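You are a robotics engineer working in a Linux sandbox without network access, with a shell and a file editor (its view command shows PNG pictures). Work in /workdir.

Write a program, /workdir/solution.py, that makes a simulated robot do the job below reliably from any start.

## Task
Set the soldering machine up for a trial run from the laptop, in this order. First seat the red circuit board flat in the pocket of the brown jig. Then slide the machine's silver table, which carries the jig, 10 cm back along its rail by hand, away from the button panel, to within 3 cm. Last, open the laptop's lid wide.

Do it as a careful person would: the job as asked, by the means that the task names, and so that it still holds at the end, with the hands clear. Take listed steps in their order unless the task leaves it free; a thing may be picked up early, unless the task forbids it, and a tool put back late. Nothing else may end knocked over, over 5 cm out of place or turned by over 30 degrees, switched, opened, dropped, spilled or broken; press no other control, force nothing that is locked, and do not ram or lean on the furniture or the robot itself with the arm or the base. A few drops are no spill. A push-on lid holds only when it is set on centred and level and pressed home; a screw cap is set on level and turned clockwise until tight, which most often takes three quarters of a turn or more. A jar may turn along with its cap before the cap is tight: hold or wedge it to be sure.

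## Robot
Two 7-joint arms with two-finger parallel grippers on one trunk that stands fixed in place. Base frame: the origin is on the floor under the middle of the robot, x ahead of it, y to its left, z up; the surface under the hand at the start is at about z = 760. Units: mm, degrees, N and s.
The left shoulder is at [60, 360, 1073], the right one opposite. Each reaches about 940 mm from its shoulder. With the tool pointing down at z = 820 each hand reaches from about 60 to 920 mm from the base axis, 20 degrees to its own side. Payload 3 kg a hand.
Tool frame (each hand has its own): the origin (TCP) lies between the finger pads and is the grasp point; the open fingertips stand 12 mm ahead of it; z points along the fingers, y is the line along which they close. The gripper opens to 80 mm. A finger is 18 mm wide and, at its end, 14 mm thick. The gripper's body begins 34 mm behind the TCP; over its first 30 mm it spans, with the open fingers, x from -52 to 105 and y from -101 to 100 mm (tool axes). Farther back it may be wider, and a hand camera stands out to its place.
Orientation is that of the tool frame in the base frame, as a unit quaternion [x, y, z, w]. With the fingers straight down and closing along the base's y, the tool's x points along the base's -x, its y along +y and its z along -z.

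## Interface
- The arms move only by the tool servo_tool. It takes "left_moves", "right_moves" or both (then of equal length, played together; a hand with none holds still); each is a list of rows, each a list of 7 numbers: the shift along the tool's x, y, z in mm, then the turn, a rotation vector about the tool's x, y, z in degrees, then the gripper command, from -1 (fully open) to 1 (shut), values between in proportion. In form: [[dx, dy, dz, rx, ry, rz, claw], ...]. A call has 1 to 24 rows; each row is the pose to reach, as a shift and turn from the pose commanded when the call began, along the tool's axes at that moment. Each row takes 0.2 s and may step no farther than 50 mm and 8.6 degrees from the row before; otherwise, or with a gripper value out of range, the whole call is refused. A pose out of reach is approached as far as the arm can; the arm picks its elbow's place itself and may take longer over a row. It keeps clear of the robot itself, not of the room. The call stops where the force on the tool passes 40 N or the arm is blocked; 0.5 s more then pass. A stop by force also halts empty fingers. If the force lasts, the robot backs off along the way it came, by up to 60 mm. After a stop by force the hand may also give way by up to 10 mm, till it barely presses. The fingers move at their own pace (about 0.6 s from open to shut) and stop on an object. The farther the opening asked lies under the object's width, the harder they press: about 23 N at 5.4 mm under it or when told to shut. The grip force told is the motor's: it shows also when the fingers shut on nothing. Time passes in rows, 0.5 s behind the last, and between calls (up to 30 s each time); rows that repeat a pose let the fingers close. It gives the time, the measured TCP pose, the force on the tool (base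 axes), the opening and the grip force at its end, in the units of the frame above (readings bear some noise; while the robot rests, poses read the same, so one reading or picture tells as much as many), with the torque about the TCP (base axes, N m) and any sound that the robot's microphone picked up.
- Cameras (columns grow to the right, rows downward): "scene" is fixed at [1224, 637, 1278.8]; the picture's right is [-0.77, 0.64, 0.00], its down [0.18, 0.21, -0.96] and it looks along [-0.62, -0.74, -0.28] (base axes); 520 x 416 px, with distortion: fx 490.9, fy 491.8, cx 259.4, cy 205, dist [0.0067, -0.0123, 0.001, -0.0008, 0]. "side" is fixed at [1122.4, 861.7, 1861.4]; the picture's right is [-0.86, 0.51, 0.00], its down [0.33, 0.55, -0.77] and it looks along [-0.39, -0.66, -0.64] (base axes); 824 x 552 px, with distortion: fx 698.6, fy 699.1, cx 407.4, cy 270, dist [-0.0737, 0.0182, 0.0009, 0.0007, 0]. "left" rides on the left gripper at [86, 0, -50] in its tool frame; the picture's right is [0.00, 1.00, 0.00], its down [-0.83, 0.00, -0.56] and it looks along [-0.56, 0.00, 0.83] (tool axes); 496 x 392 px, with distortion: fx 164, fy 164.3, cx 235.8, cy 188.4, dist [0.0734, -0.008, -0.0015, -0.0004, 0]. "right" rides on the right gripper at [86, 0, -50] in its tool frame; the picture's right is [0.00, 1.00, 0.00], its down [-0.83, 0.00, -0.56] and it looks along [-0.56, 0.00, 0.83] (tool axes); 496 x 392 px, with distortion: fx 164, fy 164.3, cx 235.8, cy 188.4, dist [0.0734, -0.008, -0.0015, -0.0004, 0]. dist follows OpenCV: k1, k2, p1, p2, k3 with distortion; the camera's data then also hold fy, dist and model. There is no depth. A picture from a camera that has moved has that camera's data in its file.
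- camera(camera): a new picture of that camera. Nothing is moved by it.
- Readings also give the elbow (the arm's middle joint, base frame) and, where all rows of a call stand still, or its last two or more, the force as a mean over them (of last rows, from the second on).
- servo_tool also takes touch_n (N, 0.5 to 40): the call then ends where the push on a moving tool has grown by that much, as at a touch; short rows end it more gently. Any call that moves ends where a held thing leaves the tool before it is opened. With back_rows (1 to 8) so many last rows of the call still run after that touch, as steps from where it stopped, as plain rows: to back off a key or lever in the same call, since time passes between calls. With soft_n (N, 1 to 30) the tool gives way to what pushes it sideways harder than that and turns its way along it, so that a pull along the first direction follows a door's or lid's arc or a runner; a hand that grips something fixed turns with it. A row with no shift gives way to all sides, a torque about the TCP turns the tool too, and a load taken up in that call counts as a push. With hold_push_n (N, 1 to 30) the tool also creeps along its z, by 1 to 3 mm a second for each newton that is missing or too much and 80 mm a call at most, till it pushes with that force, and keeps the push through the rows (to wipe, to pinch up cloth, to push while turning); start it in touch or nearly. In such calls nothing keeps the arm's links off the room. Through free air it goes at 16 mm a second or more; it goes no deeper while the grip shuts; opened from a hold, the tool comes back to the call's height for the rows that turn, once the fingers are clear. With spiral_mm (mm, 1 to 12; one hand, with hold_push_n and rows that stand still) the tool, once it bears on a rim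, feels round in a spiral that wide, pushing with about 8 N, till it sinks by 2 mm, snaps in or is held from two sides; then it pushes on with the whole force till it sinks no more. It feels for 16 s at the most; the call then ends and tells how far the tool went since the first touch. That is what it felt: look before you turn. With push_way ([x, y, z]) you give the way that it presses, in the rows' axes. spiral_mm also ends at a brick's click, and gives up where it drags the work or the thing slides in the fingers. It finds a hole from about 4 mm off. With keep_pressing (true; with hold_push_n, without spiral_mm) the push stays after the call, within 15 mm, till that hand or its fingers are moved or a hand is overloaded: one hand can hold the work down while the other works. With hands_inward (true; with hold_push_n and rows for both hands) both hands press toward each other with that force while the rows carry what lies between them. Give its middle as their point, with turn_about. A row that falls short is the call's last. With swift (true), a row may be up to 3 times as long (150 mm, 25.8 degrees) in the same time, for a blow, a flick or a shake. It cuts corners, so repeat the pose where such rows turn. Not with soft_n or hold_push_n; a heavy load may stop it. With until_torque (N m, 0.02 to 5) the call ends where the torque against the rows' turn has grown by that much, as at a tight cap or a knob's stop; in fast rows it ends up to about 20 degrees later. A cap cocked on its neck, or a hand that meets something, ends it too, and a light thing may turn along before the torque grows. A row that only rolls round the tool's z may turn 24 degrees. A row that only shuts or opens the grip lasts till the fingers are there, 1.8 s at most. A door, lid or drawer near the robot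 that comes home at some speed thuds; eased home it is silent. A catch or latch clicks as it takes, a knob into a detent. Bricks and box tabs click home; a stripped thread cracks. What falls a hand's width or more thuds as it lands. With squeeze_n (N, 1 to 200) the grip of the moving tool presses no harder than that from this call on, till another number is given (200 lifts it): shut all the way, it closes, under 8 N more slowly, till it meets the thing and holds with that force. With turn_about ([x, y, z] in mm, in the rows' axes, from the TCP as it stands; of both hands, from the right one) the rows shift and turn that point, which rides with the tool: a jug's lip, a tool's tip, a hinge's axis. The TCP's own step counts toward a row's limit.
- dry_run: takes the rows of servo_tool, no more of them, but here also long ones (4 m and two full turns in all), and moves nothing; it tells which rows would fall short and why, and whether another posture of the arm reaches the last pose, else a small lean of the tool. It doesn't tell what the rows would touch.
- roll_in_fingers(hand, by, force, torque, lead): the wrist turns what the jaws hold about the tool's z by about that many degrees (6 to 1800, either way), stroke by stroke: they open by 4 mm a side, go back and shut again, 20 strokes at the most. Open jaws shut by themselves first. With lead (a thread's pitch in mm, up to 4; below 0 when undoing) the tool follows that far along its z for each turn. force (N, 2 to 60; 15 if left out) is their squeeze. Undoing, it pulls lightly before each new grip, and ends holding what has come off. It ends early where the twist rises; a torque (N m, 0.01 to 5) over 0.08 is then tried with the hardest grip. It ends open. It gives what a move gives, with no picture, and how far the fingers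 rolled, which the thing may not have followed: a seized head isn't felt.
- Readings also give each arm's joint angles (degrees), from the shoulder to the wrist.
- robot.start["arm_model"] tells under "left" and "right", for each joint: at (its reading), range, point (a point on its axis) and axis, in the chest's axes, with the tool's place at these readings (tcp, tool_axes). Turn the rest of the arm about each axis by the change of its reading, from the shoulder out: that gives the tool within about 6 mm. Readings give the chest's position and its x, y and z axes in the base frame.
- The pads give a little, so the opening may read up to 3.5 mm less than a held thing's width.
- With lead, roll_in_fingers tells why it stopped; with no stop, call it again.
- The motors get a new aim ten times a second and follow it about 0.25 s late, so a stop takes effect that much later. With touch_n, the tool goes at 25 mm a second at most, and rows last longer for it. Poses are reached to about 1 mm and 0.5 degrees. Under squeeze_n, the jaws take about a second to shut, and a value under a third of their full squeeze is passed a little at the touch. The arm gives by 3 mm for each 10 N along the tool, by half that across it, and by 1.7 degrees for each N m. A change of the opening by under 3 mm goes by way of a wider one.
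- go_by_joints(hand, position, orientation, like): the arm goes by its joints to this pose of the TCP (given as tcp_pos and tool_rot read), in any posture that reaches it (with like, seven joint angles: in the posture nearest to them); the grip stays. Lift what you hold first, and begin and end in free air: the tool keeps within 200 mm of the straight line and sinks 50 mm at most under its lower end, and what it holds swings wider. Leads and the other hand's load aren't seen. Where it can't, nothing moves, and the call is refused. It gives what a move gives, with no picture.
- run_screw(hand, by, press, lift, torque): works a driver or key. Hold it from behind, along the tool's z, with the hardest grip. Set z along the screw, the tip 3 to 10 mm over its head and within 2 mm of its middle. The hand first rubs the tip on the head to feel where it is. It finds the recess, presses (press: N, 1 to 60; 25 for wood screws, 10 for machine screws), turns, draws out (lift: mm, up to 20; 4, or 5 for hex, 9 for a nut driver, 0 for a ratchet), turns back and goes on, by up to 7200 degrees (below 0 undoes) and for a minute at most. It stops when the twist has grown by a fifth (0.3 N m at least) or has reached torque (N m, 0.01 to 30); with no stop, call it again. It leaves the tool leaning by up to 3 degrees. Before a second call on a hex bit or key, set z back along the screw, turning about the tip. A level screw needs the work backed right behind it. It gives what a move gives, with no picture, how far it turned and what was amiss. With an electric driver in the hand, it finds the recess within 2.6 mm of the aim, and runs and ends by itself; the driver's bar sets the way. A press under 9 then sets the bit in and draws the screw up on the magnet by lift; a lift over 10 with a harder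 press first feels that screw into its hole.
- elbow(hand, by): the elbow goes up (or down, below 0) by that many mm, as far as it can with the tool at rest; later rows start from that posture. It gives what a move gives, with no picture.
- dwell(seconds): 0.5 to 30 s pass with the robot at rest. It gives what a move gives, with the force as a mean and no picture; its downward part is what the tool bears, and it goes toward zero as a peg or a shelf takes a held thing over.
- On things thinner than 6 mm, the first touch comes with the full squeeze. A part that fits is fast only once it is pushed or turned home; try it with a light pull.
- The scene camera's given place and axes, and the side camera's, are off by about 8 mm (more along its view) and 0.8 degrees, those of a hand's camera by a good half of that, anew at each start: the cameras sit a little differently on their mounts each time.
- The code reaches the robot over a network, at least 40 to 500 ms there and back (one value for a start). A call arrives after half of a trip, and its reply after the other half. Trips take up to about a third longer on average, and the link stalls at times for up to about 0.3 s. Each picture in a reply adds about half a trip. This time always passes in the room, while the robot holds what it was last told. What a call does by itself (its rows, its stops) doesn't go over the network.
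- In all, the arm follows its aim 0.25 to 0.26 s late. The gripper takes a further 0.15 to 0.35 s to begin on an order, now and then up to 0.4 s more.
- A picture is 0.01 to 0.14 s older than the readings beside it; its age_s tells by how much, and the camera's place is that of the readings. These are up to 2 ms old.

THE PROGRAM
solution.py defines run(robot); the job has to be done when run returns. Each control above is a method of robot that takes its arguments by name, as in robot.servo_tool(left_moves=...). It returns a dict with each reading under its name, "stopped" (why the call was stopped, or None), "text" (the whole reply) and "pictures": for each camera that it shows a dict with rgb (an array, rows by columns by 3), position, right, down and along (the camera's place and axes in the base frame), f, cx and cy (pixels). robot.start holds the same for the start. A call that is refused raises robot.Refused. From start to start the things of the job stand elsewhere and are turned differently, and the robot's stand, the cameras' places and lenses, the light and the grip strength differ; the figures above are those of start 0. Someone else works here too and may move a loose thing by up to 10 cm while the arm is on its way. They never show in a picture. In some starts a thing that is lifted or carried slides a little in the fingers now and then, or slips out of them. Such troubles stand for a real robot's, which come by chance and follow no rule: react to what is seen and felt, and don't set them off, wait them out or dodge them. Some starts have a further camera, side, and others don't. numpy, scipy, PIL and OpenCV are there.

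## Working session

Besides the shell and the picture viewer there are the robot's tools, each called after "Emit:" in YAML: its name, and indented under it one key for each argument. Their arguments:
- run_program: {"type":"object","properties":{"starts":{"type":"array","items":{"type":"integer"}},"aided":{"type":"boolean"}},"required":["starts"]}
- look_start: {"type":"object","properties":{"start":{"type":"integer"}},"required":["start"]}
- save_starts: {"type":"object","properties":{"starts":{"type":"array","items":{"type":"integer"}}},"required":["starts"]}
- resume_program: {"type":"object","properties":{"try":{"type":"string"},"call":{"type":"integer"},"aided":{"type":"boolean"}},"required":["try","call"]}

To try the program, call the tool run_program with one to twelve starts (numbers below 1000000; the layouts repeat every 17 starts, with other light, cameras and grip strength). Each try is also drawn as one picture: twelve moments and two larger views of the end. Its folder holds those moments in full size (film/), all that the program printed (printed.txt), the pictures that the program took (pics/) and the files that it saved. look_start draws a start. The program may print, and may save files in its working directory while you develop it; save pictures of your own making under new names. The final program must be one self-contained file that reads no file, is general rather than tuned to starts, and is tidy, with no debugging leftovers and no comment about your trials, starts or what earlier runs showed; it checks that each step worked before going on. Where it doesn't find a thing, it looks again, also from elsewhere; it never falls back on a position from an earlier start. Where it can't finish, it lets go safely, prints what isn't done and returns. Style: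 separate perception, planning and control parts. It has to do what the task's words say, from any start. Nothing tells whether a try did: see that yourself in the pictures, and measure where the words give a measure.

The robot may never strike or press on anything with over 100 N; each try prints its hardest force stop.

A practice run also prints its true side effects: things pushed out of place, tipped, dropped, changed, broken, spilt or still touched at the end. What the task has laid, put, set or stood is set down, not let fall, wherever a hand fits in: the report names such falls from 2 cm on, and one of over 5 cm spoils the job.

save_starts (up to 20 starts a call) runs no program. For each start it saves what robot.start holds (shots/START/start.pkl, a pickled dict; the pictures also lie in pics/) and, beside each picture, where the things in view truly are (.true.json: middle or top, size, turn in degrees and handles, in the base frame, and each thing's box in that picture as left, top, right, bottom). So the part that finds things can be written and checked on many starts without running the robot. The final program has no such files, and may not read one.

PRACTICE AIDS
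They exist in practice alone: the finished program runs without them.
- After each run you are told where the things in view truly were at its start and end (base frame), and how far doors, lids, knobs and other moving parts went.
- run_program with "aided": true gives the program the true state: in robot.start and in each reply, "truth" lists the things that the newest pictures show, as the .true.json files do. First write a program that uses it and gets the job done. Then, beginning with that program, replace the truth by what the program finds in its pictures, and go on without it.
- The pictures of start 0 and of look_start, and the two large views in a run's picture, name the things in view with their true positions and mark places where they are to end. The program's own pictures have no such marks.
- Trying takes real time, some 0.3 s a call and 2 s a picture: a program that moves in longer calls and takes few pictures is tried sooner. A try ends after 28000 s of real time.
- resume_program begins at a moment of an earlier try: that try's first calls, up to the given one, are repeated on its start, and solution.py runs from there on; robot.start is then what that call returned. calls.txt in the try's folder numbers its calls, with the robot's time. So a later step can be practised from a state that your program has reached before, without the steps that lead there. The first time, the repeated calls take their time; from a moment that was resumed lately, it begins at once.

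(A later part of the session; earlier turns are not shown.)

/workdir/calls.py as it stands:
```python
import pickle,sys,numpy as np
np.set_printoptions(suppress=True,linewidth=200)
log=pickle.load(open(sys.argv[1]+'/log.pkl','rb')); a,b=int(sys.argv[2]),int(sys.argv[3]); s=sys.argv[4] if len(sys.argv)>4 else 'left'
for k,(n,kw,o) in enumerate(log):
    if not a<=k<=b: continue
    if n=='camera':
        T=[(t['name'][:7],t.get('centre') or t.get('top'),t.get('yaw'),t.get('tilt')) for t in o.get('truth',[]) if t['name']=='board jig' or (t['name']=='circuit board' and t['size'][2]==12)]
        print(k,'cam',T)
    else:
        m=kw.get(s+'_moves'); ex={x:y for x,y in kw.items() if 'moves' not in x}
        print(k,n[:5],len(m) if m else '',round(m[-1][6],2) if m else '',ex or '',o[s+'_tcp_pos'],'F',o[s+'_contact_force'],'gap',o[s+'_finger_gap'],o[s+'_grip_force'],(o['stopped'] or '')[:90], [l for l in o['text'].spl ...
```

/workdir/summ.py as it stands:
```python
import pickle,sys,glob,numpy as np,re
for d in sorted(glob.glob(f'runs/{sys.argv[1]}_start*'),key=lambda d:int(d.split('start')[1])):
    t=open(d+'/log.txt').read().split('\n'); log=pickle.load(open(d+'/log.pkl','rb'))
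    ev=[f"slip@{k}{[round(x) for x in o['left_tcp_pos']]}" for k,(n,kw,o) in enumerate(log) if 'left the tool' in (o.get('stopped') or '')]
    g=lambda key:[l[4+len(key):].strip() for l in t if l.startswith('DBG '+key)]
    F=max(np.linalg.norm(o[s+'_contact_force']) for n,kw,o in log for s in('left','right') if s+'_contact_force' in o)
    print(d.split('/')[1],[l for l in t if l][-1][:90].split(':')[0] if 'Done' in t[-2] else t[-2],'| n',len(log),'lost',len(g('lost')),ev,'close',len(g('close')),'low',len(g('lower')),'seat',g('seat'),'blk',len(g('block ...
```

Emit:
run_program:
  starts: [2,8,9,10,11,13,14,15,16,20,21,23]
  aided: true

```text
start 2: the program ran to its end; ended at 193 s after 108 calls; force stops 0; side effects: none; picture: runs/010_start2/film.png
truly, at the start (base frame, mm): circuit board middle [294.0, 24.0, 766.0], turned 165.0 degrees; jig pocket top [780.0, 170.0, 960.0], turned -90.0 degrees; sliding table middle [853.0, 150.0, 929.0], slid to -0.0 (shut 0.0, open 380.0); laptop lid middle [802.0, -365.0, 791.0], turned to -0.0 degrees (shut 0.0, open 135.0); board jig middle [780.0, 170.0, 956.0], turned -90.0 degrees; green cycle button middle [694.0, 112.0, 844.0], slid to -0.0 (shut 0.0, open 3.0); rubber stamp middle [515.0, -400.0, 794.0], turned -85.0 degrees; blue in button middle [694.0, 137.0, 844.0], slid to -0.0 (shut 0.0, open 3.0)
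truly, at the end (base frame, mm): circuit board middle [881.0, 170.0, 966.0], turned -90.0 degrees; jig pocket top [880.0, 170.0, 960.0], turned -90.0 degrees; sliding table middle [954.0, 150.0, 929.0], slid to 100.3 (shut 0.0, open 380.0); laptop lid middle [964.0, -424.0, 872.0], turned to 128.1 degrees (shut 0.0, open 135.0); laptop middle [804.0, -365.0, 772.0], turned -110.0 degrees; enter key middle [789.0, -492.0, 785.0], slid to -0.0 (shut 0.0, open 2.0); usb lead middle [730.0, -176.0, 768.0]; usb plug middle [850.0, -197.0, 772.0], turned 160.0 degrees; barrel plug middle [809.0, -551.0, 773.0], turned -20.0 degrees; rubber stamp middle [515.0, -400.0, 794.0], turned -85.0 degrees; job card middle [530.0, -260.0, 761.0], turned -93.0 degrees; circuit board middle [540.0, 369.0, 769.0], turned -90.0 degrees; pen middle [550.0, 270.0, 765.0], turned -8.0 degrees; ink pad middle [535.0, -505.0, 766.0], turned -88.0 degrees; circuit board middle [540.0, 461.0, 769.0], turned -92.0 degrees; black board tray middle [540.0, 461.0, 766.0], turned -90.0 degrees
truly, parts that move: sliding table slides from 0 (shut) to 380 (open) mm: -0 at the start, -0 to 100.3 on the way, 100.3 at the end; laptop lid turns from 0 (shut) to 135 (open) degrees: -0 at the start, -0 to 128.1 on the way, 128.1 at the end; green cycle button slides from 0 (shut) to 3 (open) mm: -0 at the start, -0 to -0 on the way, -0 at the end; blue in button slides from 0 (shut) to 3 (open) mm: -0 at the start, -0 to -0 on the way, -0 at the end; tester lid turns from 0 (shut) to 105 (open) degrees: -0 at the start, -0 to -0 on the way, -0 at the end; soldering station switch turns from -12 (shut) to 12 (open) degrees: -12 at the start, -12 to -12 on the way, -12 at the end; white out button slides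 from 0 (shut) to 3 (open) mm: -0 at the start, -0 to -0 on the way, -0 at the end; yellow reset button slides from 0 (shut) to 3 (open) mm: -0 at the start, -0 to -0 on the way, -0 at the end

start 8: the program ran to its end; ended at 133 s after 85 calls; force stops 0; side effects: none; picture: runs/010_start8/film.png
truly, at the start (base frame, mm): circuit board middle [263.0, 71.0, 766.0], turned 147.0 degrees; jig pocket top [780.0, 220.0, 960.0], turned -90.0 degrees; sliding table middle [854.0, 200.0, 929.0], slid to -0.0 (shut 0.0, open 380.0); laptop lid middle [802.0, -315.0, 791.0], turned to -0.0 degrees (shut 0.0, open 135.0); board jig middle [780.0, 220.0, 956.0], turned -90.0 degrees; blue in button middle [695.0, 187.0, 844.0], slid to -0.0 (shut 0.0, open 3.0); green cycle button middle [695.0, 162.0, 844.0], slid to -0.0 (shut 0.0, open 3.0); red emergency stop middle [681.0, -52.0, 822.0], slid to 0.0 (shut 0.0, open 6.0); white out button middle [695.0, 187.0, 812.0], slid to -0.0 (shut 0.0, open 3.0); yellow reset button middle [695.0, 161.0, 812.0], slid to -0.0 (shut 0.0, open 3.0); job card middle [530.0, -210.0, 761.0], turned -93.0 degrees; rubber stamp middle [515.0, -350.0, 794.0], turned -85.0 degrees; table power switch middle [695.0, -23.0, 816.0], turned to 12.0 degrees (shut -12.0, open 12.0)
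truly, at the end (base frame, mm): circuit board middle [881.0, 219.0, 966.0], turned -90.0 degrees; jig pocket top [881.0, 219.0, 960.0], turned -90.0 degrees; sliding table middle [954.0, 200.0, 929.0], slid to 100.6 (shut 0.0, open 380.0); laptop lid middle [963.0, -374.0, 873.0], turned to 127.6 degrees (shut 0.0, open 135.0); laptop middle [804.0, -315.0, 772.0], turned -110.0 degrees; enter key middle [789.0, -442.0, 785.0], slid to -0.0 (shut 0.0, open 2.0); usb lead middle [730.0, -126.0, 768.0]; usb plug middle [850.0, -148.0, 772.0], turned 160.0 degrees; barrel plug middle [809.0, -501.0, 773.0], turned -20.0 degrees; rubber stamp middle [515.0, -350.0, 794.0], turned -85.0 degrees; job card middle [530.0, -210.0, 761.0], turned -93.0 degrees; pen middle [550.0, 320.0, 765.0], turned -8.0 degrees; ink pad middle [535.0, -455.0, 766.0], turned -88.0 degrees; circuit board middle [484.0, 468.0, 769.0], turned -90.0 degrees; circuit board middle [479.0, 192.0, 769.0], turned -91.0 degrees; circuit board middle [484.0, 560.0, 769.0], turned -92.0 degrees
truly, parts that move: sliding table slides from 0 (shut) to 380 (open) mm: -0 at the start, -0 to 100.6 on the way, 100.6 at the end; laptop lid turns from 0 (shut) to 135 (open) degrees: -0 at the start, -0 to 127.6 on the way, 127.6 at the end; blue in button slides from 0 (shut) to 3 (open) mm: -0 at the start, -0 to -0 on the way, -0 at the end; green cycle button slides from 0 (shut) to 3 (open) mm: -0 at the start, -0 to -0 on the way, -0 at the end; red emergency stop slides from 0 (shut) to 6 (open) mm: 0 at the start, 0 to 0 on the way, 0 at the end; white out button slides from 0 (shut) to 3 (open) mm: -0 at the start, -0 to -0 on the way, -0 at the end; yellow reset button slides from 0 (shut) to 3 (open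) mm: -0 at the start, -0 to -0 on the way, -0 at the end; table power switch turns from -12 (shut) to 12 (open) degrees: 12 at the start, 12 to 12 on the way, 12 at the end

start 9: the program ran to its end; ended at 171 s after 93 calls; force stops 0; side effects: none; picture: runs/010_start9/film.png
truly, at the start (base frame, mm): circuit board middle [299.0, 75.0, 766.0], turned -73.0 degrees; jig pocket top [780.0, 320.0, 960.0], turned -90.0 degrees; sliding table middle [854.0, 300.0, 929.0], slid to -0.0 (shut 0.0, open 380.0); laptop lid middle [802.0, -215.0, 791.0], turned to -0.0 degrees (shut 0.0, open 135.0); board jig middle [780.0, 320.0, 956.0], turned -90.0 degrees; blue in button middle [695.0, 287.0, 844.0], slid to -0.0 (shut 0.0, open 3.0); soldering station switch middle [689.0, 663.0, 964.0], turned to -12.0 degrees (shut -12.0, open 12.0); green cycle button middle [695.0, 262.0, 844.0], slid to -0.0 (shut 0.0, open 3.0); rubber stamp middle [515.0, -250.0, 794.0], turned -85.0 degrees
truly, at the end (base frame, mm): circuit board middle [881.0, 319.0, 966.0], turned -90.0 degrees; jig pocket top [881.0, 319.0, 960.0], turned -90.0 degrees; sliding table middle [954.0, 300.0, 929.0], slid to 100.3 (shut 0.0, open 380.0); laptop lid middle [962.0, -274.0, 873.0], turned to 127.2 degrees (shut 0.0, open 135.0); laptop middle [804.0, -215.0, 772.0], turned -110.0 degrees; enter key middle [789.0, -342.0, 785.0], slid to -0.0 (shut 0.0, open 2.0); usb lead middle [730.0, -26.0, 768.0]; usb plug middle [850.0, -48.0, 772.0], turned 160.0 degrees; barrel plug middle [809.0, -401.0, 773.0], turned -20.0 degrees; rubber stamp middle [515.0, -250.0, 794.0], turned -85.0 degrees; job card middle [530.0, -110.0, 761.0], turned -93.0 degrees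; circuit board middle [429.0, 292.0, 769.0], turned -91.0 degrees; ink pad middle [535.0, -355.0, 766.0], turned -88.0 degrees; pen middle [550.0, 420.0, 765.0], turned -8.0 degrees; blue board tray middle [429.0, 200.0, 766.0], turned -90.0 degrees; board jig middle [881.0, 319.0, 956.0], turned -90.0 degrees
truly, parts that move: sliding table slides from 0 (shut) to 380 (open) mm: -0 at the start, -0 to 100.3 on the way, 100.3 at the end; laptop lid turns from 0 (shut) to 135 (open) degrees: -0 at the start, -0 to 127.2 on the way, 127.2 at the end; blue in button slides from 0 (shut) to 3 (open) mm: -0 at the start, -0 to -0 on the way, -0 at the end; soldering station switch turns from -12 (shut) to 12 (open) degrees: -12 at the start, -12 to -12 on the way, -12 at the end; green cycle button slides from 0 (shut) to 3 (open) mm: -0 at the start, -0 to -0 on the way, -0 at the end; tester lid turns from 0 (shut) to 105 (open) degrees: -0 at the start, -0 to -0 on the way, -0 at the end; test button slides from 0 (shut) to 3 (open) mm: -0 at the start, -0 to -0 on the way, -0 at the end; yellow reset button slides from 0 (shut) to 3 (open) mm: -0 at the start, -0 to -0 on the way, -0 at the end

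start 10: the program ran to its end; ended at 333 s after 235 calls; force stops 0; side effects: none; picture: runs/010_start10/film.png
truly, at the start (base frame, mm): circuit board middle [388.0, 97.0, 766.0], turned -169.0 degrees; jig pocket top [780.0, 220.0, 960.0], turned -90.0 degrees; sliding table middle [853.0, 200.0, 929.0], slid to -0.0 (shut 0.0, open 380.0); laptop lid middle [802.0, -315.0, 791.0], turned to -0.0 degrees (shut 0.0, open 135.0); board jig middle [780.0, 220.0, 956.0], turned -90.0 degrees; red emergency stop middle [681.0, -52.0, 822.0], slid to 0.0 (shut 0.0, open 6.0); soldering station switch middle [689.0, 563.0, 964.0], turned to -12.0 degrees (shut -12.0, open 12.0); job card middle [530.0, -210.0, 761.0], turned -93.0 degrees; rubber stamp middle [515.0, -350.0, 794.0], turned -85.0 degrees; table power switch middle [695.0, -23.0, 816.0], turned to 12.0 degrees (shut -12.0, open 12.0); blue in button middle [694.0, 187.0, 844.0], slid to -0.0 (shut 0.0, open 3.0); green cycle button middle [694.0, 162.0, 844.0], slid to -0.0 (shut 0.0, open 3.0); usb lead middle [730.0, -126.0, 768.0]
truly, at the end (base frame, mm): circuit board middle [781.0, 220.0, 966.0], turned -90.0 degrees; jig pocket top [781.0, 220.0, 960.0], turned -90.0 degrees; sliding table middle [853.0, 200.0, 929.0], slid to 0.0 (shut 0.0, open 380.0); laptop lid middle [802.0, -315.0, 791.0], turned to -0.0 degrees (shut 0.0, open 135.0); board jig middle [781.0, 220.0, 956.0], turned -90.0 degrees; blue in button middle [694.0, 187.0, 844.0], slid to -0.0 (shut 0.0, open 3.0); green cycle button middle [694.0, 162.0, 844.0], slid to -0.0 (shut 0.0, open 3.0); soldering iron middle [874.0, 429.0, 905.0], turned -90.0 degrees; white out button middle [694.0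, 187.0, 812.0], slid to -0.0 (shut 0.0, open 3.0); yellow reset button middle [694.0, 161.0, 812.0], slid to -0.0 (shut 0.0, open 3.0); splash guard middle [1093.0, 364.0, 1013.0], turned to -0.0 degrees (shut 0.0, open 105.0); dross tray middle [1084.0, 379.0, 962.0], turned -90.0 degrees; table power switch middle [695.0, -23.0, 816.0], turned to 12.0 degrees (shut -12.0, open 12.0); tester lid middle [361.0, -510.0, 843.0], turned to -0.0 degrees (shut 0.0, open 105.0); red emergency stop middle [681.0, -52.0, 822.0], slid to 0.0 (shut 0.0, open 6.0)
truly, parts that move: sliding table slides from 0 (shut) to 380 (open) mm: -0 at the start, -0 to -0 on the way, 0 at the end; laptop lid turns from 0 (shut) to 135 (open) degrees: -0 at the start, -0 to -0 on the way, -0 at the end; red emergency stop slides from 0 (shut) to 6 (open) mm: 0 at the start, 0 to 0 on the way, 0 at the end; soldering station switch turns from -12 (shut) to 12 (open) degrees: -12 at the start, -12 to -12 on the way, -12 at the end; table power switch turns from -12 (shut) to 12 (open) degrees: 12 at the start, 12 to 12 on the way, 12 at the end; blue in button slides from 0 (shut) to 3 (open) mm: -0 at the start, -0 to -0 on the way, -0 at the end; green cycle button slides from 0 (shut) to 3 (open) mm: -0 at the start, -0 to -0 on the way, -0 at the end; tester lid turns from 0 (shut) to 105 (open) degrees: -0 at the start, -0 to -0 on the way, -0 at the end

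start 11: the program ran to its end; ended at 149 s after 85 calls; force stops 0; side effects: none; picture: runs/010_start11/film.png
truly, at the start (base frame, mm): circuit board middle [302.0, 134.0, 766.0], turned 130.0 degrees; jig pocket top [780.0, 220.0, 960.0], turned -90.0 degrees; sliding table middle [853.0, 200.0, 929.0], slid to -0.0 (shut 0.0, open 380.0); laptop lid middle [802.0, -315.0, 791.0], turned to -0.0 degrees (shut 0.0, open 135.0); board jig middle [780.0, 220.0, 956.0], turned -90.0 degrees
truly, at the end (base frame, mm): circuit board middle [880.0, 220.0, 966.0], turned 90.0 degrees; jig pocket top [880.0, 220.0, 960.0], turned -90.0 degrees; sliding table middle [953.0, 200.0, 929.0], slid to 100.0 (shut 0.0, open 380.0); laptop lid middle [963.0, -374.0, 873.0], turned to 127.6 degrees (shut 0.0, open 135.0); laptop middle [804.0, -315.0, 772.0], turned -110.0 degrees; enter key middle [789.0, -442.0, 785.0], slid to -0.0 (shut 0.0, open 2.0); usb lead middle [730.0, -126.0, 768.0]; usb plug middle [850.0, -147.0, 772.0], turned 160.0 degrees; barrel plug middle [809.0, -501.0, 773.0], turned -20.0 degrees; rubber stamp middle [515.0, -350.0, 794.0], turned -85.0 degrees; job card middle [530.0, -210.0, 761.0], turned -93.0 degrees; pen middle [550.0, 320.0, 765.0], turned -8.0 degrees; ink pad middle [535.0, -455.0, 766.0], turned -88.0 degrees; circuit board middle [471.0, 192.0, 769.0], turned -91.0 degrees; circuit board middle [476.0, 468.0, 769.0], turned -90.0 degrees; circuit board middle [476.0, 560.0, 769.0], turned -92.0 degrees
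truly, parts that move: sliding table slides from 0 (shut) to 380 (open) mm: -0 at the start, -0 to 100 on the way, 100 at the end; laptop lid turns from 0 (shut) to 135 (open) degrees: -0 at the start, -0 to 127.6 on the way, 127.6 at the end; tester lid turns from 0 (shut) to 105 (open) degrees: -0 at the start, -0 to -0 on the way, -0 at the end; test button slides from 0 (shut) to 3 (open) mm: -0 at the start, -0 to -0 on the way, -0 at the end; soldering station switch turns from -12 (shut) to 12 (open) degrees: -12 at the start, -12 to -12 on the way, -12 at the end; blue in button slides from 0 (shut) to 3 (open) mm: -0 at the start, -0 to -0 on the way, -0 at the end; green cycle button slides from 0 (shut) to 3 (open) mm: -0 at the start, -0 to -0 on the way, -0 at the end; white out button slides from 0 (shut) to 3 (open) mm: -0 at the start, -0 to -0 on the way, -0 at the end

start 13: the program ran to its end; ended at 159 s after 95 calls; force stops 0; side effects: none; picture: runs/010_start13/film.png
truly, at the start (base frame, mm): circuit board middle [445.0, -62.0, 766.0], turned 10.0 degrees; jig pocket top [780.0, 320.0, 960.0], turned -90.0 degrees; sliding table middle [854.0, 300.0, 929.0], slid to -0.0 (shut 0.0, open 380.0); laptop lid middle [802.0, -215.0, 791.0], turned to -0.0 degrees (shut 0.0, open 135.0); board jig middle [780.0, 320.0, 956.0], turned -90.0 degrees; green cycle button middle [695.0, 262.0, 844.0], slid to -0.0 (shut 0.0, open 3.0); blue in button middle [695.0, 287.0, 844.0], slid to -0.0 (shut 0.0, open 3.0); tester lid middle [360.0, -410.0, 843.0], turned to -0.0 degrees (shut 0.0, open 105.0)
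truly, at the end (base frame, mm): circuit board middle [880.0, 319.0, 966.0], turned 90.0 degrees; jig pocket top [879.0, 318.0, 960.0], turned -90.0 degrees; sliding table middle [952.0, 300.0, 929.0], slid to 98.9 (shut 0.0, open 380.0); laptop lid middle [962.0, -274.0, 873.0], turned to 127.3 degrees (shut 0.0, open 135.0); laptop middle [804.0, -215.0, 772.0], turned -110.0 degrees; enter key middle [789.0, -342.0, 785.0], slid to -0.0 (shut 0.0, open 2.0); usb lead middle [730.0, -26.0, 768.0]; usb plug middle [850.0, -48.0, 772.0], turned 160.0 degrees; red emergency stop middle [681.0, 48.0, 822.0], slid to 0.0 (shut 0.0, open 6.0); barrel plug middle [809.0, -401.0, 773.0], turned -20.0 degrees; rubber stamp middle [515.0, -250.0, 794.0], turned -85.0 degrees; job card middle [530.0, -110.0, 761.0], turned -93.0 degrees; ink pad middle [535.0, -355.0, 766.0], turned -88.0 degrees; circuit board middle [535.0, 236.0, 769.0], turned -91.0 degrees; pen middle [550.0, 420.0, 765.0], turned -8.0 degrees; circuit board middle [540.0, 512.0, 769.0], turned -90.0 degrees
truly, parts that move: sliding table slides from 0 (shut) to 380 (open) mm: -0 at the start, -0 to 98.9 on the way, 98.9 at the end; laptop lid turns from 0 (shut) to 135 (open) degrees: -0 at the start, -0 to 127.3 on the way, 127.3 at the end; green cycle button slides from 0 (shut) to 3 (open) mm: -0 at the start, -0 to -0 on the way, -0 at the end; blue in button slides from 0 (shut) to 3 (open) mm: -0 at the start, -0 to -0 on the way, -0 at the end; tester lid turns from 0 (shut) to 105 (open) degrees: -0 at the start, -0 to -0 on the way, -0 at the end; test button slides from 0 (shut) to 3 (open) mm: -0 at the start, -0 to -0 on the way, -0 at the end; red emergency stop slides from 0 (shut)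 to 6 (open) mm: 0 at the start, 0 to 0 on the way, 0 at the end; yellow reset button slides from 0 (shut) to 3 (open) mm: -0 at the start, -0 to -0 on the way, -0 at the end

start 14: the program ran to its end; ended at 166 s after 118 calls; force stops 0; side effects: none; picture: runs/010_start14/film.png
truly, at the start (base frame, mm): circuit board middle [333.0, -163.0, 766.0], turned -78.0 degrees; jig pocket top [780.0, 170.0, 960.0], turned -90.0 degrees; sliding table middle [853.0, 150.0, 929.0], slid to -0.0 (shut 0.0, open 380.0); laptop lid middle [802.0, -365.0, 791.0], turned to -0.0 degrees (shut 0.0, open 135.0); rubber stamp middle [515.0, -400.0, 794.0], turned -85.0 degrees; board jig middle [780.0, 170.0, 956.0], turned -90.0 degrees; job card middle [530.0, -260.0, 761.0], turned -93.0 degrees; red emergency stop middle [681.0, -102.0, 822.0], slid to 0.0 (shut 0.0, open 6.0); green cycle button middle [694.0, 112.0, 844.0], slid to -0.0 (shut 0.0, open 3.0); blue in button middle [694.0, 137.0, 844.0], slid to -0.0 (shut 0.0, open 3.0); circuit board middle [535.0, 99.0, 769.0], turned -91.0 degrees; table power switch middle [695.0, -73.0, 816.0], turned to 12.0 degrees (shut -12.0, open 12.0)
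truly, at the end (base frame, mm): circuit board middle [881.0, 169.0, 966.0], turned -90.0 degrees; jig pocket top [881.0, 169.0, 960.0], turned -90.0 degrees; sliding table middle [953.0, 150.0, 929.0], slid to 99.9 (shut 0.0, open 380.0); laptop lid middle [963.0, -424.0, 873.0], turned to 127.6 degrees (shut 0.0, open 135.0); laptop middle [804.0, -365.0, 772.0], turned -110.0 degrees; enter key middle [789.0, -492.0, 785.0], slid to -0.0 (shut 0.0, open 2.0); usb lead middle [730.0, -176.0, 768.0]; usb plug middle [850.0, -197.0, 772.0], turned 160.0 degrees; red emergency stop middle [681.0, -102.0, 822.0], slid to 0.0 (shut 0.0, open 6.0); barrel plug middle [809.0, -551.0, 773.0], turned -20.0 degrees; rubber stamp middle [515.0, -400.0, 794.0], turned -85.0 degrees; job card middle [530.0, -260.0, 761.0], turned -93.0 degrees; circuit board middle [540.0, 375.0, 769.0], turned -90.0 degrees; ink pad middle [535.0, -505.0, 766.0], turned -88.0 degrees; pen middle [550.0, 270.0, 765.0], turned -8.0 degrees; circuit board middle [540.0, 467.0, 769.0], turned -92.0 degrees
truly, parts that move: sliding table slides from 0 (shut) to 380 (open) mm: -0 at the start, -0 to 99.9 on the way, 99.9 at the end; laptop lid turns from 0 (shut) to 135 (open) degrees: -0 at the start, -0 to 127.6 on the way, 127.6 at the end; red emergency stop slides from 0 (shut) to 6 (open) mm: 0 at the start, 0 to 0 on the way, 0 at the end; green cycle button slides from 0 (shut) to 3 (open) mm: -0 at the start, -0 to -0 on the way, -0 at the end; blue in button slides from 0 (shut) to 3 (open) mm: -0 at the start, -0 to -0 on the way, -0 at the end; table power switch turns from -12 (shut) to 12 (open) degrees: 12 at the start, 12 to 12 on the way, 12 at the end; tester lid turns from 0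 (shut) to 105 (open) degrees: -0 at the start, -0 to -0 on the way, -0 at the end; soldering station switch turns from -12 (shut) to 12 (open) degrees: -12 at the start, -12 to -12 on the way, -12 at the end

start 15: the program ran to its end; ended at 155 s after 99 calls; force stops 0; side effects: none; picture: runs/010_start15/film.png
truly, at the start (base frame, mm): circuit board middle [240.0, 25.0, 766.0], turned 89.0 degrees; jig pocket top [780.0, 270.0, 960.0], turned -90.0 degrees; sliding table middle [853.0, 250.0, 929.0], slid to -0.0 (shut 0.0, open 380.0); laptop lid middle [802.0, -265.0, 791.0], turned to -0.0 degrees (shut 0.0, open 135.0); board jig middle [780.0, 270.0, 956.0], turned -90.0 degrees; blue in button middle [694.0, 237.0, 844.0], slid to -0.0 (shut 0.0, open 3.0); green cycle button middle [694.0, 212.0, 844.0], slid to -0.0 (shut 0.0, open 3.0); rubber stamp middle [515.0, -300.0, 794.0], turned -85.0 degrees; job card middle [530.0, -160.0, 761.0], turned -93.0 degrees; tester lid middle [361.0, -460.0, 843.0], turned to -0.0 degrees (shut 0.0, open 105.0); red emergency stop middle [681.0, -2.0, 822.0], slid to 0.0 (shut 0.0, open 6.0)
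truly, at the end (base frame, mm): circuit board middle [881.0, 271.0, 966.0], turned 90.0 degrees; jig pocket top [880.0, 270.0, 960.0], turned -90.0 degrees; sliding table middle [953.0, 250.0, 929.0], slid to 99.3 (shut 0.0, open 380.0); laptop lid middle [963.0, -324.0, 873.0], turned to 127.6 degrees (shut 0.0, open 135.0); laptop middle [804.0, -265.0, 772.0], turned -110.0 degrees; enter key middle [789.0, -392.0, 785.0], slid to -0.0 (shut 0.0, open 2.0); usb lead middle [730.0, -76.0, 768.0]; usb plug middle [850.0, -97.0, 772.0], turned 160.0 degrees; barrel plug middle [809.0, -451.0, 773.0], turned -20.0 degrees; rubber stamp middle [515.0, -300.0, 794.0], turned -85.0 degrees; job card middle [530.0, -160.0, 761.0], turned -93.0 degrees; ink pad middle [535.0, -405.0, 766.0], turned -88.0 degrees; circuit board middle [435.0, 242.0, 769.0], turned -91.0 degrees; pen middle [550.0, 370.0, 765.0], turned -8.0 degrees; circuit board middle [440.0, 518.0, 769.0], turned -90.0 degrees; blue board tray middle [435.0, 150.0, 766.0], turned -90.0 degrees
truly, parts that move: sliding table slides from 0 (shut) to 380 (open) mm: -0 at the start, -0 to 99.3 on the way, 99.3 at the end; laptop lid turns from 0 (shut) to 135 (open) degrees: -0 at the start, -0 to 127.6 on the way, 127.6 at the end; blue in button slides from 0 (shut) to 3 (open) mm: -0 at the start, -0 to -0 on the way, -0 at the end; green cycle button slides from 0 (shut) to 3 (open) mm: -0 at the start, -0 to -0 on the way, -0 at the end; tester lid turns from 0 (shut) to 105 (open) degrees: -0 at the start, -0 to -0 on the way, -0 at the end; red emergency stop slides from 0 (shut) to 6 (open) mm: 0 at the start, 0 to 0 on the way, 0 at the end; test button slides from 0 (shut) to 3 (open) mm: -0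 at the start, -0 to -0 on the way, -0 at the end; table power switch turns from -12 (shut) to 12 (open) degrees: 12 at the start, 12 to 12 on the way, 12 at the end

start 16: the program ran to its end; ended at 127 s after 83 calls; force stops 0; side effects: none; picture: runs/010_start16/film.png
truly, at the start (base frame, mm): circuit board middle [293.0, -72.0, 766.0], turned -137.0 degrees; jig pocket top [780.0, 220.0, 960.0], turned -90.0 degrees; sliding table middle [853.0, 200.0, 929.0], slid to -0.0 (shut 0.0, open 380.0); laptop lid middle [802.0, -315.0, 791.0], turned to -0.0 degrees (shut 0.0, open 135.0); rubber stamp middle [515.0, -350.0, 794.0], turned -85.0 degrees; job card middle [530.0, -210.0, 761.0], turned -93.0 degrees; tester lid middle [361.0, -510.0, 843.0], turned to -0.0 degrees (shut 0.0, open 105.0); ink pad middle [535.0, -455.0, 766.0], turned -88.0 degrees
truly, at the end (base frame, mm): circuit board middle [880.0, 220.0, 966.0], turned -90.0 degrees; jig pocket top [880.0, 220.0, 960.0], turned -90.0 degrees; sliding table middle [953.0, 200.0, 929.0], slid to 99.6 (shut 0.0, open 380.0); laptop lid middle [963.0, -374.0, 873.0], turned to 127.6 degrees (shut 0.0, open 135.0); laptop middle [804.0, -315.0, 772.0], turned -110.0 degrees; enter key middle [789.0, -442.0, 785.0], slid to -0.0 (shut 0.0, open 2.0); usb lead middle [730.0, -126.0, 768.0]; usb plug middle [850.0, -147.0, 772.0], turned 160.0 degrees; red emergency stop middle [681.0, -52.0, 822.0], slid to 0.0 (shut 0.0, open 6.0); rubber stamp middle [515.0, -350.0, 794.0], turned -85.0 degrees; barrel plug middle [809.0, -501.0, 773.0], turned -20.0 degrees; job card middle [530.0, -210.0, 761.0], turned -93.0 degrees; ink pad middle [535.0, -455.0, 766.0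], turned -88.0 degrees; circuit board middle [540.0, 511.0, 769.0], turned -92.0 degrees; circuit board middle [535.0, 143.0, 769.0], turned -91.0 degrees; black board tray middle [540.0, 511.0, 766.0], turned -90.0 degrees
truly, parts that move: sliding table slides from 0 (shut) to 380 (open) mm: -0 at the start, -0 to 99.6 on the way, 99.6 at the end; laptop lid turns from 0 (shut) to 135 (open) degrees: -0 at the start, -0 to 127.6 on the way, 127.6 at the end; tester lid turns from 0 (shut) to 105 (open) degrees: -0 at the start, -0 to -0 on the way, -0 at the end; test button slides from 0 (shut) to 3 (open) mm: -0 at the start, -0 to -0 on the way, -0 at the end; blue in button slides from 0 (shut) to 3 (open) mm: -0 at the start, -0 to -0 on the way, -0 at the end; green cycle button slides from 0 (shut) to 3 (open) mm: -0 at the start, -0 to -0 on the way, -0 at the end; white out button slides from 0 (shut) to 3 (open) mm: -0 at the start, -0 to -0 on the way, -0 at the end; yellow reset button slides from 0 (shut) to 3 (open) mm: -0 at the start, -0 to -0 on the way, -0 at the end

start 20: the program ran to its end; ended at 152 s after 85 calls; force stops 0; side effects: none; picture: runs/010_start20/film.png
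truly, at the start (base frame, mm): circuit board middle [385.0, 29.0, 766.0], turned -140.0 degrees; jig pocket top [780.0, 320.0, 960.0], turned -90.0 degrees; sliding table middle [854.0, 300.0, 929.0], slid to -0.0 (shut 0.0, open 380.0); laptop lid middle [802.0, -215.0, 791.0], turned to -0.0 degrees (shut 0.0, open 135.0); board jig middle [780.0, 320.0, 956.0], turned -90.0 degrees; blue in button middle [695.0, 287.0, 844.0], slid to -0.0 (shut 0.0, open 3.0)
truly, at the end (base frame, mm): circuit board middle [881.0, 320.0, 966.0], turned -90.0 degrees; jig pocket top [880.0, 320.0, 960.0], turned -90.0 degrees; sliding table middle [954.0, 300.0, 929.0], slid to 100.4 (shut 0.0, open 380.0); laptop lid middle [962.0, -273.0, 873.0], turned to 127.0 degrees (shut 0.0, open 135.0); laptop middle [804.0, -215.0, 772.0], turned -110.0 degrees; enter key middle [789.0, -342.0, 785.0], slid to -0.0 (shut 0.0, open 2.0); usb lead middle [730.0, -26.0, 768.0]; usb plug middle [850.0, -48.0, 772.0], turned 160.0 degrees; barrel plug middle [809.0, -401.0, 773.0], turned -20.0 degrees; rubber stamp middle [515.0, -250.0, 794.0], turned -85.0 degrees; job card middle [530.0, -110.0, 761.0], turned -93.0 degrees; circuit board middle [535.0, 341.0, 769.0], turned -91.0 degrees; ink pad middle [535.0, -355.0, 766.0], turned -88.0 degrees; blue board tray middle [535.0, 249.0, 766.0], turned -90.0 degrees; pen middle [550.0, 420.0, 765.0], turned -8.0 degrees; board jig middle [880.0, 320.0, 956.0], turned -90.0 degrees
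truly, parts that move: sliding table slides from 0 (shut) to 380 (open) mm: -0 at the start, -0 to 100.4 on the way, 100.4 at the end; laptop lid turns from 0 (shut) to 135 (open) degrees: -0 at the start, -0 to 127 on the way, 127 at the end; blue in button slides from 0 (shut) to 3 (open) mm: -0 at the start, -0 to -0 on the way, -0 at the end; tester lid turns from 0 (shut) to 105 (open) degrees: -0 at the start, -0 to -0 on the way, -0 at the end; test button slides from 0 (shut) to 3 (open) mm: -0 at the start, -0 to -0 on the way, -0 at the end; red emergency stop slides from 0 (shut) to 6 (open) mm: 0 at the start, 0 to 0 on the way, 0 at the end; green cycle button slides from 0 (shut) to 3 (open) mm: -0 at the start, -0 to -0 on the way, -0 at the end; table power switch turns from -12 (shut) to 12 (open) degrees: 12 at the start, 12 to 12 on the way, 12 at the end

start 21: the program ran to its end; ended at 160 s after 93 calls; force stops 0; side effects: none; picture: runs/010_start21/film.png
truly, at the start (base frame, mm): circuit board middle [420.0, -52.0, 766.0], turned 176.0 degrees; jig pocket top [780.0, 320.0, 960.0], turned -90.0 degrees; sliding table middle [854.0, 300.0, 929.0], slid to -0.0 (shut 0.0, open 380.0); laptop lid middle [802.0, -215.0, 791.0], turned to -0.0 degrees (shut 0.0, open 135.0); board jig middle [780.0, 320.0, 956.0], turned -90.0 degrees; green cycle button middle [695.0, 262.0, 844.0], slid to -0.0 (shut 0.0, open 3.0); blue in button middle [695.0, 287.0, 844.0], slid to -0.0 (shut 0.0, open 3.0)
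truly, at the end (base frame, mm): circuit board middle [880.0, 320.0, 966.0], turned -90.0 degrees; jig pocket top [880.0, 320.0, 960.0], turned -90.0 degrees; sliding table middle [953.0, 300.0, 929.0], slid to 99.6 (shut 0.0, open 380.0); laptop lid middle [963.0, -274.0, 873.0], turned to 127.5 degrees (shut 0.0, open 135.0); laptop middle [804.0, -215.0, 772.0], turned -110.0 degrees; enter key middle [789.0, -342.0, 785.0], slid to -0.0 (shut 0.0, open 2.0); usb lead middle [730.0, -26.0, 768.0]; usb plug middle [850.0, -48.0, 772.0], turned 160.0 degrees; red emergency stop middle [681.0, 48.0, 822.0], slid to 0.0 (shut 0.0, open 6.0); barrel plug middle [809.0, -401.0, 773.0], turned -20.0 degrees; rubber stamp middle [515.0, -250.0, 794.0], turned -85.0 degrees; job card middle [530.0, -110.0, 761.0], turned -93.0 degrees; ink pad middle [535.0, -355.0, 766.0], turned -88.0 degrees; circuit board middle [535.0, 228.0, 769.0], turned -91.0 degrees; pen middle [550.0, 420.0, 765.0], turned -8.0 degrees; circuit board middle [540.0, 504.0, 769.0], turned -90.0 degrees
truly, parts that move: sliding table slides from 0 (shut) to 380 (open) mm: -0 at the start, -0 to 99.6 on the way, 99.6 at the end; laptop lid turns from 0 (shut) to 135 (open) degrees: -0 at the start, -0 to 127.5 on the way, 127.5 at the end; green cycle button slides from 0 (shut) to 3 (open) mm: -0 at the start, -0 to -0 on the way, -0 at the end; blue in button slides from 0 (shut) to 3 (open) mm: -0 at the start, -0 to -0 on the way, -0 at the end; tester lid turns from 0 (shut) to 105 (open) degrees: -0 at the start, -0 to -0 on the way, -0 at the end; test button slides from 0 (shut) to 3 (open) mm: -0 at the start, -0 to -0 on the way, -0 at the end; white out button slides from 0 (shut) to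 3 (open) mm: -0 at the start, -0 to -0 on the way, -0 at the end; table power switch turns from -12 (shut) to 12 (open) degrees: 12 at the start, 12 to 12 on the way, 12 at the end

start 23: the program ran to its end; ended at 150 s after 86 calls; force stops 0; side effects: none; picture: runs/010_start23/film.png
truly, at the start (base frame, mm): circuit board middle [446.0, -65.0, 766.0], turned -102.0 degrees; jig pocket top [780.0, 220.0, 960.0], turned -90.0 degrees; sliding table middle [853.0, 200.0, 929.0], slid to -0.0 (shut 0.0, open 380.0); laptop lid middle [802.0, -315.0, 791.0], turned to -0.0 degrees (shut 0.0, open 135.0); board jig middle [780.0, 220.0, 956.0], turned -90.0 degrees; blue in button middle [694.0, 187.0, 844.0], slid to -0.0 (shut 0.0, open 3.0); green cycle button middle [694.0, 162.0, 844.0], slid to -0.0 (shut 0.0, open 3.0); white out button middle [694.0, 187.0, 812.0], slid to -0.0 (shut 0.0, open 3.0); yellow reset button middle [694.0, 161.0, 812.0], slid to -0.0 (shut 0.0, open 3.0); circuit board middle [535.0, 243.0, 769.0], turned -91.0 degrees; soldering station switch middle [689.0, 563.0, 964.0], turned to -12.0 degrees (shut -12.0, open 12.0); blue board tray middle [535.0, 151.0, 766.0], turned -90.0 degrees; pen middle [550.0, 320.0, 765.0], turned -8.0 degrees; table power switch middle [695.0, -23.0, 816.0], turned to 12.0 degrees (shut -12.0, open 12.0)
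truly, at the end (base frame, mm): circuit board middle [881.0, 220.0, 966.0], turned -90.0 degrees; jig pocket top [880.0, 220.0, 960.0], turned -90.0 degrees; sliding table middle [954.0, 200.0, 929.0], slid to 100.4 (shut 0.0, open 380.0); laptop lid middle [962.0, -373.0, 873.0], turned to 127.2 degrees (shut 0.0, open 135.0); laptop middle [804.0, -315.0, 772.0], turned -110.0 degrees; enter key middle [789.0, -442.0, 785.0], slid to -0.0 (shut 0.0, open 2.0); usb lead middle [730.0, -126.0, 768.0]; usb plug middle [850.0, -147.0, 772.0], turned 160.0 degrees; red emergency stop middle [681.0, -52.0, 822.0], slid to 0.0 (shut 0.0, open 6.0); barrel plug middle [809.0, -501.0, 773.0], turned -20.0 degrees; rubber stamp middle [515.0, -350.0, 794.0], turned -85.0 degrees; table power switch middle [695.0, -23.0, 816.0], turned to 12.0 degrees (shut -12.0, open 12.0); job card middle [530.0, -210.0, 761.0], turned -93.0 degrees; pen middle [550.0, 320.0, 765.0], turned -8.0 degrees; ink pad middle [535.0, -455.0, 766.0], turned -88.0 degrees; circuit board middle [535.0, 243.0, 769.0], turned -91.0 degrees
truly, parts that move: sliding table slides from 0 (shut) to 380 (open) mm: -0 at the start, -0 to 100.4 on the way, 100.4 at the end; laptop lid turns from 0 (shut) to 135 (open) degrees: -0 at the start, -0 to 127.2 on the way, 127.2 at the end; blue in button slides from 0 (shut) to 3 (open) mm: -0 at the start, -0 to -0 on the way, -0 at the end; green cycle button slides from 0 (shut) to 3 (open) mm: -0 at the start, -0 to -0 on the way, -0 at the end; white out button slides from 0 (shut) to 3 (open) mm: -0 at the start, -0 to -0 on the way, -0 at the end; yellow reset button slides from 0 (shut) to 3 (open) mm: -0 at the start, -0 to -0 on the way, -0 at the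 end; soldering station switch turns from -12 (shut) to 12 (open) degrees: -12 at the start, -12 to -12 on the way, -12 at the end; table power switch turns from -12 (shut) to 12 (open) degrees: 12 at the start, 12 to 12 on the way, 12 at the end
```

```bash
cd /workdir && python3 summ.py 009; python3 summ.py 010; grep -v held runs/010_start10/log.txt | cut -c1-120 | awk '/fit \[/{printf "%s ", $3 $4 " " $5; next}{print}' | head -30
```

```text
009_start0 Done | n 83 lost 0 [] close 2 low 5 seat ['[-0.13  0.69 -0.02] yaw 0.03 tilt 0.56', '[-0.74  0.58  0.43] yaw 0.01 tilt 0.66'] blk 0 ang ['125'] F 22
009_start1 Done | n 127 lost 2 ['slip@29[531, 170, 862]', 'slip@44[530, 175, 815]'] close 6 low 10 seat ['[-0.6  -0.03 -0.02] yaw -0.11 tilt 0.25', '[-1.34 -0.14  0.5 ] yaw -0.03 tilt 0.58'] blk 0 ang ['121'] F 22
009_start2 Not done: seat the board, slide the table back, open the laptop (the board would not go into the pocket). | n 102 lost 6 [] close 12 low 0 seat [] blk 0 ang [] F 2
009_start3 Done | n 93 lost 0 [] close 2 low 10 seat ['[0.   0.36 0.21] yaw -0.17 tilt 0.48', '[-0.54  0.14  0.48] yaw -0.28 tilt 0.56'] blk 0 ang ['129'] F 22
009_start4 Done | n 83 lost 0 [] close 2 low 5 seat ['[ 0.16 -0.15 -0.51] yaw 0.11 tilt 0.34', '[-0.06 -0.3  -0.13] yaw -0.01 tilt 0.48'] blk 0 ang ['127'] F 21
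009_start5 Done | n 105 lost 1 [] close 4 low 9 seat ['[-0.95 -0.65 -0.16] yaw -0.07 tilt 0.30', '[-1.54 -0.6   0.12] yaw -0.08 tilt 0.51'] blk 0 ang ['122'] F 22
009_start6 Done | n 115 lost 2 ['slip@26[445, -66, 812]', 'slip@45[528, 206, 861]'] close 6 low 4 seat ['[-0.37  0.83  0.03] yaw -0.02 tilt 0.19', '[-0.8   0.79  0.22] yaw 0.11 tilt 0.38'] blk 0 ang ['130'] F 21
009_start7 Done | n 93 lost 0 [] close 2 low 10 seat ['[ 0.01 -0.79  0.52] yaw 0.03 tilt 0.21', '[-1.29 -0.95  1.31] yaw -0.04 tilt 0.22'] blk 0 ang ['126'] F 23
010_start2 Done | n 107 lost 0 [] close 2 low 11 seat ['[0.03 1.12 1.69] yaw -0.04 tilt 2.16', '[ 0.01 -0.08  0.19] yaw 0.02 tilt 0.26', '[-0.94 -0.14  0.64] yaw -0.12 tilt 0.53'] blk 0 ang ['125'] F 22
010_start8 Done | n 84 lost 0 [] close 2 low 5 seat ['[-0.12  0.41  0.1 ] yaw 0.24 tilt 0.27', '[-0.95  0.3   0.66] yaw 0.18 tilt 0.80'] blk 0 ang ['140'] F 22
010_start9 Done | n 92 lost 0 [] close 2 low 9 seat ['[-0.67  0.44  0.32] yaw -0.25 tilt 0.36', '[-1.18  0.33  0.66] yaw -0.23 tilt 0.39'] blk 0 ang ['126'] F 22
010_start10 Not done: seat the board, slide the table back, open the laptop (the board would not go into the pocket). | n 236 lost 6 ['slip@31[751, 216, 1022]'] close 14 low 1 seat [] blk 0 ang [] F 2
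010_start11 Done | n 84 lost 0 [] close 2 low 5 seat ['[-0.26  0.18  0.27] yaw -0.16 tilt 0.62', '[-1.24  0.12  1.15] yaw 0.09 tilt 0.41'] blk 0 ang ['127'] F 22
010_start13 Done | n 94 lost 0 [] close 2 low 5 seat ['[-0.35  1.15  1.56] yaw -0.12 tilt 2.42', '[-0.12  0.9   0.13] yaw -0.06 tilt 0.46', '[-0.72  0.82  0.5 ] yaw 0.08 tilt 0.53'] blk 0 ang ['131'] F 22
010_start14 Done | n 117 lost 1 ['slip@34[294, -84, 860]'] close 6 low 10 seat ['[-0.76 -0.36 -0.05] yaw -0.40 tilt 0.08', '[-1.92 -0.53  0.44] yaw -0.27 tilt 0.19'] blk 0 ang ['132'] F 23
010_start15 Done | n 98 lost 0 [] close 2 low 7 seat ['[0.22 0.07 1.5 ] yaw -0.26 tilt 2.17', '[-0.01  0.74 -0.08] yaw 0.21 tilt 0.56', '[-0.53  0.53  0.4 ] yaw 0.37 tilt 0.49'] blk 0 ang ['140'] F 21
010_start16 Done | n 82 lost 0 [] close 2 low 4 seat ['[-0.26 -0.45 -0.05] yaw -0.24 tilt 0.33', '[-0.73 -0.54  0.01] yaw -0.17 tilt 0.64'] blk 0 ang ['126'] F 22
010_start20 Done | n 84 lost 0 [] close 2 low 5 seat ['[0.12 0.06 0.11] yaw 0.18 tilt 0.25', '[-0.48  0.02  0.84] yaw 0.11 tilt 0.48'] blk 0 ang ['132'] F 23
010_start21 Done | n 92 lost 0 [] close 2 low 9 seat ['[-0.5  -0.04 -0.05] yaw 0.04 tilt 0.35', '[-0.67 -0.07  0.11] yaw -0.20 tilt 0.59'] blk 0 ang ['124'] F 22
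010_start23 Done | n 85 lost 0 [] close 4 low 3 seat ['[ 0.07 -0.19  0.03] yaw -0.13 tilt 0.52', '[-0.63 -0.24  0.3 ] yaw -0.01 tilt 0.40'] blk 0 ang ['128'] F 23
DBG jig [780.42 219.67 971.84] yaw -0.11 tilt 0.00 [-0.72 -0.03 -0.21  1.85 -3.44  3.33]
DBG spot [388.3  96.6 772. ] yaw -80.00 tilt 0.00
[0.93,0.93] 0.55 DBG close 110.0 [388.03  97.79 772.72] yaw -79.66 tilt 0.44
[0.95,0.96] 0.49 DBG close 22.0 [388.04  97.33 771.86] yaw -79.63 tilt 0.26
[0.98,0.98] 0.44 DBG down False [388.03  97.05 771.43] yaw -79.55 tilt 0.22 [388.3  97.6 777.2] yaw 100.55 tilt 0.51
[0.99,0.99] 0.44 DBG lost 20.7
DBG spot None
DBG spot None
DBG spot None
DBG spot None
DBG spot None
DBG spot None
DBG spot None
DBG spot [721.1  218.7  983.84] yaw -90.00 tilt 0.00
[0.63,0.64] 0.62 DBG close 110.0 [738.79 229.79 993.79] yaw -87.95 tilt 7.30
[0.6,0.45] 0.54 DBG close 22.0 [739.   230.95 990.07] yaw -88.21 tilt 4.50
[0.52,0.34] 0.35 DBG down False None [738.8 230.3 993.9] yaw 91.92 tilt 4.41
DBG lost 80.3
DBG spot None
DBG spot None
DBG spot None
DBG spot None
DBG spot None
DBG spot None
DBG spot None
DBG spot [724.   218.   983.84] yaw -90.00 tilt 0.00
[0.66,0.64] 0.62 DBG close 110.0 [723.87 210.64 970.88] yaw -92.44 tilt 10.36
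[0.63,0.59] 0.54 DBG close 22.0 [724.59 211.26 975.94] yaw -94.69 tilt 11.37
[0.53,0.64] 0.51 DBG close 22.0 [715.84 205.49 966.75] yaw -91.05 tilt 0.97
[0.6,0.74] 0.47 DBG close 22.0 [720.14 204.22 970.08] yaw -90.74 tilt 0.47
```

```bash
cd /workdir && python3 calls.py runs/010_start10 28 236 | grep -E "cam|stopped" | grep -v "cam \[\]" | sed "s/, ('circuit', \[[0-9., ]*769.0\], -9[0-9.]*, 0)//g" | cut -c1-150 | awk '{k=$0; sub(/^[0-9]+ /,"",k); if(k!=p)print; p=k}' | head -40; ls runs/010_start10/pics/*left.png | xargs -n1 basename | tr '\n' ' ' | head -c 900
```

```text
31 servo 10 1.0  [750.8, 216.3, 1022.2] F [1.7, 0.2, -1.8] gap 20.7 0.0 stopped in row 10 (left hand): the held thing left the tool; the commanded pos
35 cam [('circuit', [734.0, 219.0, 978.0], -90.0, 0)]
37 cam [('circuit', [734.0, 219.0, 978.0], -90.0, 0), ('board j', [780.0, 220.0, 956.0], -90.0, 0)]
39 cam [('circuit', [734.0, 219.0, 978.0], -90.0, 0)]
41 cam [('circuit', [734.0, 219.0, 978.0], -90.0, 0), ('board j', [780.0, 220.0, 956.0], -90.0, 0)]
43 cam [('circuit', [734.0, 219.0, 978.0], -90.0, 0), ('board j', [780.0, 220.0, 956.0], -90.0, 0), ('circuit', [540.0, 587.0, 769.0], -88.0, 0)]
45 cam [('circuit', [734.0, 219.0, 978.0], -90.0, 0), ('board j', [780.0, 220.0, 956.0], -90.0, 0)]
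47 cam [('circuit', [734.0, 219.0, 978.0], -90.0, 0)]
49 cam [('circuit', [734.0, 219.0, 978.0], -90.0, 0), ('board j', [780.0, 220.0, 956.0], -90.0, 0)]
57 cam [('circuit', [734.0, 219.0, 979.0], -90.0, 7), ('board j', [780.0, 220.0, 956.0], -90.0, 0)]
62 cam [('circuit', [734.0, 219.0, 978.0], -90.0, 0)]
65 cam [('circuit', [734.0, 219.0, 978.0], -90.0, 0), ('board j', [780.0, 220.0, 956.0], -90.0, 0)]
67 cam [('circuit', [734.0, 219.0, 978.0], -90.0, 0)]
70 cam [('circuit', [734.0, 219.0, 978.0], -90.0, 0), ('board j', [780.0, 220.0, 956.0], -90.0, 0)]
72 cam [('circuit', [734.0, 219.0, 978.0], -90.0, 0), ('board j', [780.0, 220.0, 956.0], -90.0, 0), ('circuit', [540.0, 587.0, 769.0], -88.0, 0)]
74 cam [('circuit', [734.0, 219.0, 978.0], -90.0, 0), ('board j', [780.0, 220.0, 956.0], -90.0, 0)]
76 cam [('circuit', [734.0, 219.0, 978.0], -90.0, 0)]
78 cam [('circuit', [734.0, 219.0, 978.0], -90.0, 0), ('board j', [780.0, 220.0, 956.0], -90.0, 0)]
87 servo 4 -1.0 {'touch_n': 2.5} [720.0, 204.8, 989.3] F [0.1, -0.3, 0.7] gap 80.3 0.1 stopped in row 4 (left hand): the force on the tool changed by 
88 cam [('circuit', [737.0, 219.0, 978.0], -91.0, 14), ('board j', [780.0, 220.0, 956.0], -90.0, 0)]
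93 cam [('circuit', [737.0, 219.0, 978.0], -91.0, 14)]
95 cam [('circuit', [737.0, 219.0, 978.0], -91.0, 14), ('board j', [780.0, 220.0, 956.0], -90.0, 0)]
97 cam [('circuit', [737.0, 219.0, 978.0], -91.0, 14)]
99 cam [('circuit', [737.0, 219.0, 978.0], -91.0, 14), ('board j', [780.0, 220.0, 956.0], -90.0, 0)]
101 cam [('circuit', [737.0, 219.0, 978.0], -91.0, 14), ('board j', [780.0, 220.0, 956.0], -90.0, 0), ('circuit', [540.0, 587.0, 769.0], -88.0, 0)]
103 cam [('circuit', [737.0, 219.0, 978.0], -91.0, 14), ('board j', [780.0, 220.0, 956.0], -90.0, 0)]
105 cam [('circuit', [737.0, 219.0, 978.0], -91.0, 14)]
107 cam [('circuit', [737.0, 219.0, 978.0], -91.0, 14), ('board j', [780.0, 220.0, 956.0], -90.0, 0)]
109 cam [('circuit', [737.0, 219.0, 978.0], -91.0, 14)]
111 cam [('circuit', [737.0, 219.0, 978.0], -91.0, 14), ('board j', [780.0, 220.0, 956.0], -90.0, 0)]
122 cam [('circuit', [736.0, 218.0, 1011.0], -91.0, 14), ('board j', [780.0, 220.0, 956.0], -90.0, 0)]
125 cam [('circuit', [779.0, 219.0, 1011.0], -90.0, 1), ('board j', [780.0, 220.0, 956.0], -90.0, 0)]
127 cam [('circuit', [782.0, 221.0, 995.0], -90.0, 0), ('board j', [780.0, 220.0, 956.0], -90.0, 0)]
129 cam [('circuit', [780.0, 220.0, 966.0], -90.0, 0), ('board j', [780.0, 220.0, 956.0], -90.0, 0)]
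134 cam [('circuit', [780.0, 220.0, 966.0], -90.0, 0)]
136 cam [('circuit', [780.0, 220.0, 966.0], -90.0, 0), ('board j', [780.0, 220.0, 956.0], -90.0, 0)]
138 cam [('circuit', [780.0, 220.0, 966.0], -90.0, 0)]
140 cam [('circuit', [780.0, 220.0, 966.0], -90.0, 0), ('board j', [780.0, 220.0, 956.0], -90.0, 0)]
142 cam [('circuit', [780.0, 220.0, 966.0], -90.0, 0), ('board j', [780.0, 220.0, 956.0], -90.0, 0), ('circuit', [540.0, 587.0, 769.0], -88.0, 0)]
144 cam [('circuit', [780.0, 220.0, 966.0], -90.0, 0), ('board j', [780.0, 220.0, 956.0], -90.0, 0)]
000_left.png 003_left.png 006_left.png 008_left.png 011_left.png 013_left.png 015_left.png 020_left.png 022_left.png 025_left.png 029_left.png 033_left.png 044_left.png 047_left.png 049_left.png 052_left.png 054_left.png 057_left.png 059_left.png 062_left.png 064_left.png 067_left.png 072_left.png 078_left.png 081_left.png 084_left.png 087_left.png 090_left.png 092_left.png 095_left.png 097_left.png 100_left.png 102_left.png 104_left.png 107_left.png 109_left.png 115_left.png 117_left.png 120_left.png 122_left.png 124_left.png 127_left.png 129_left.png 131_left.png 134_left.png 136_left.png 138_left.png 141_left.png 145_left.png 149_left.png 152_left.png 154_left.png 156_left.png 162_left.png 164_left.png 167_left.png 169_left.png 171_left.png 173_left.png 176_left.png 178_left.png 180_left.png 182_left.png 187_left.png 192_left.png 197_left.png 203_left.png 208_left.png 215_left.png 218
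```

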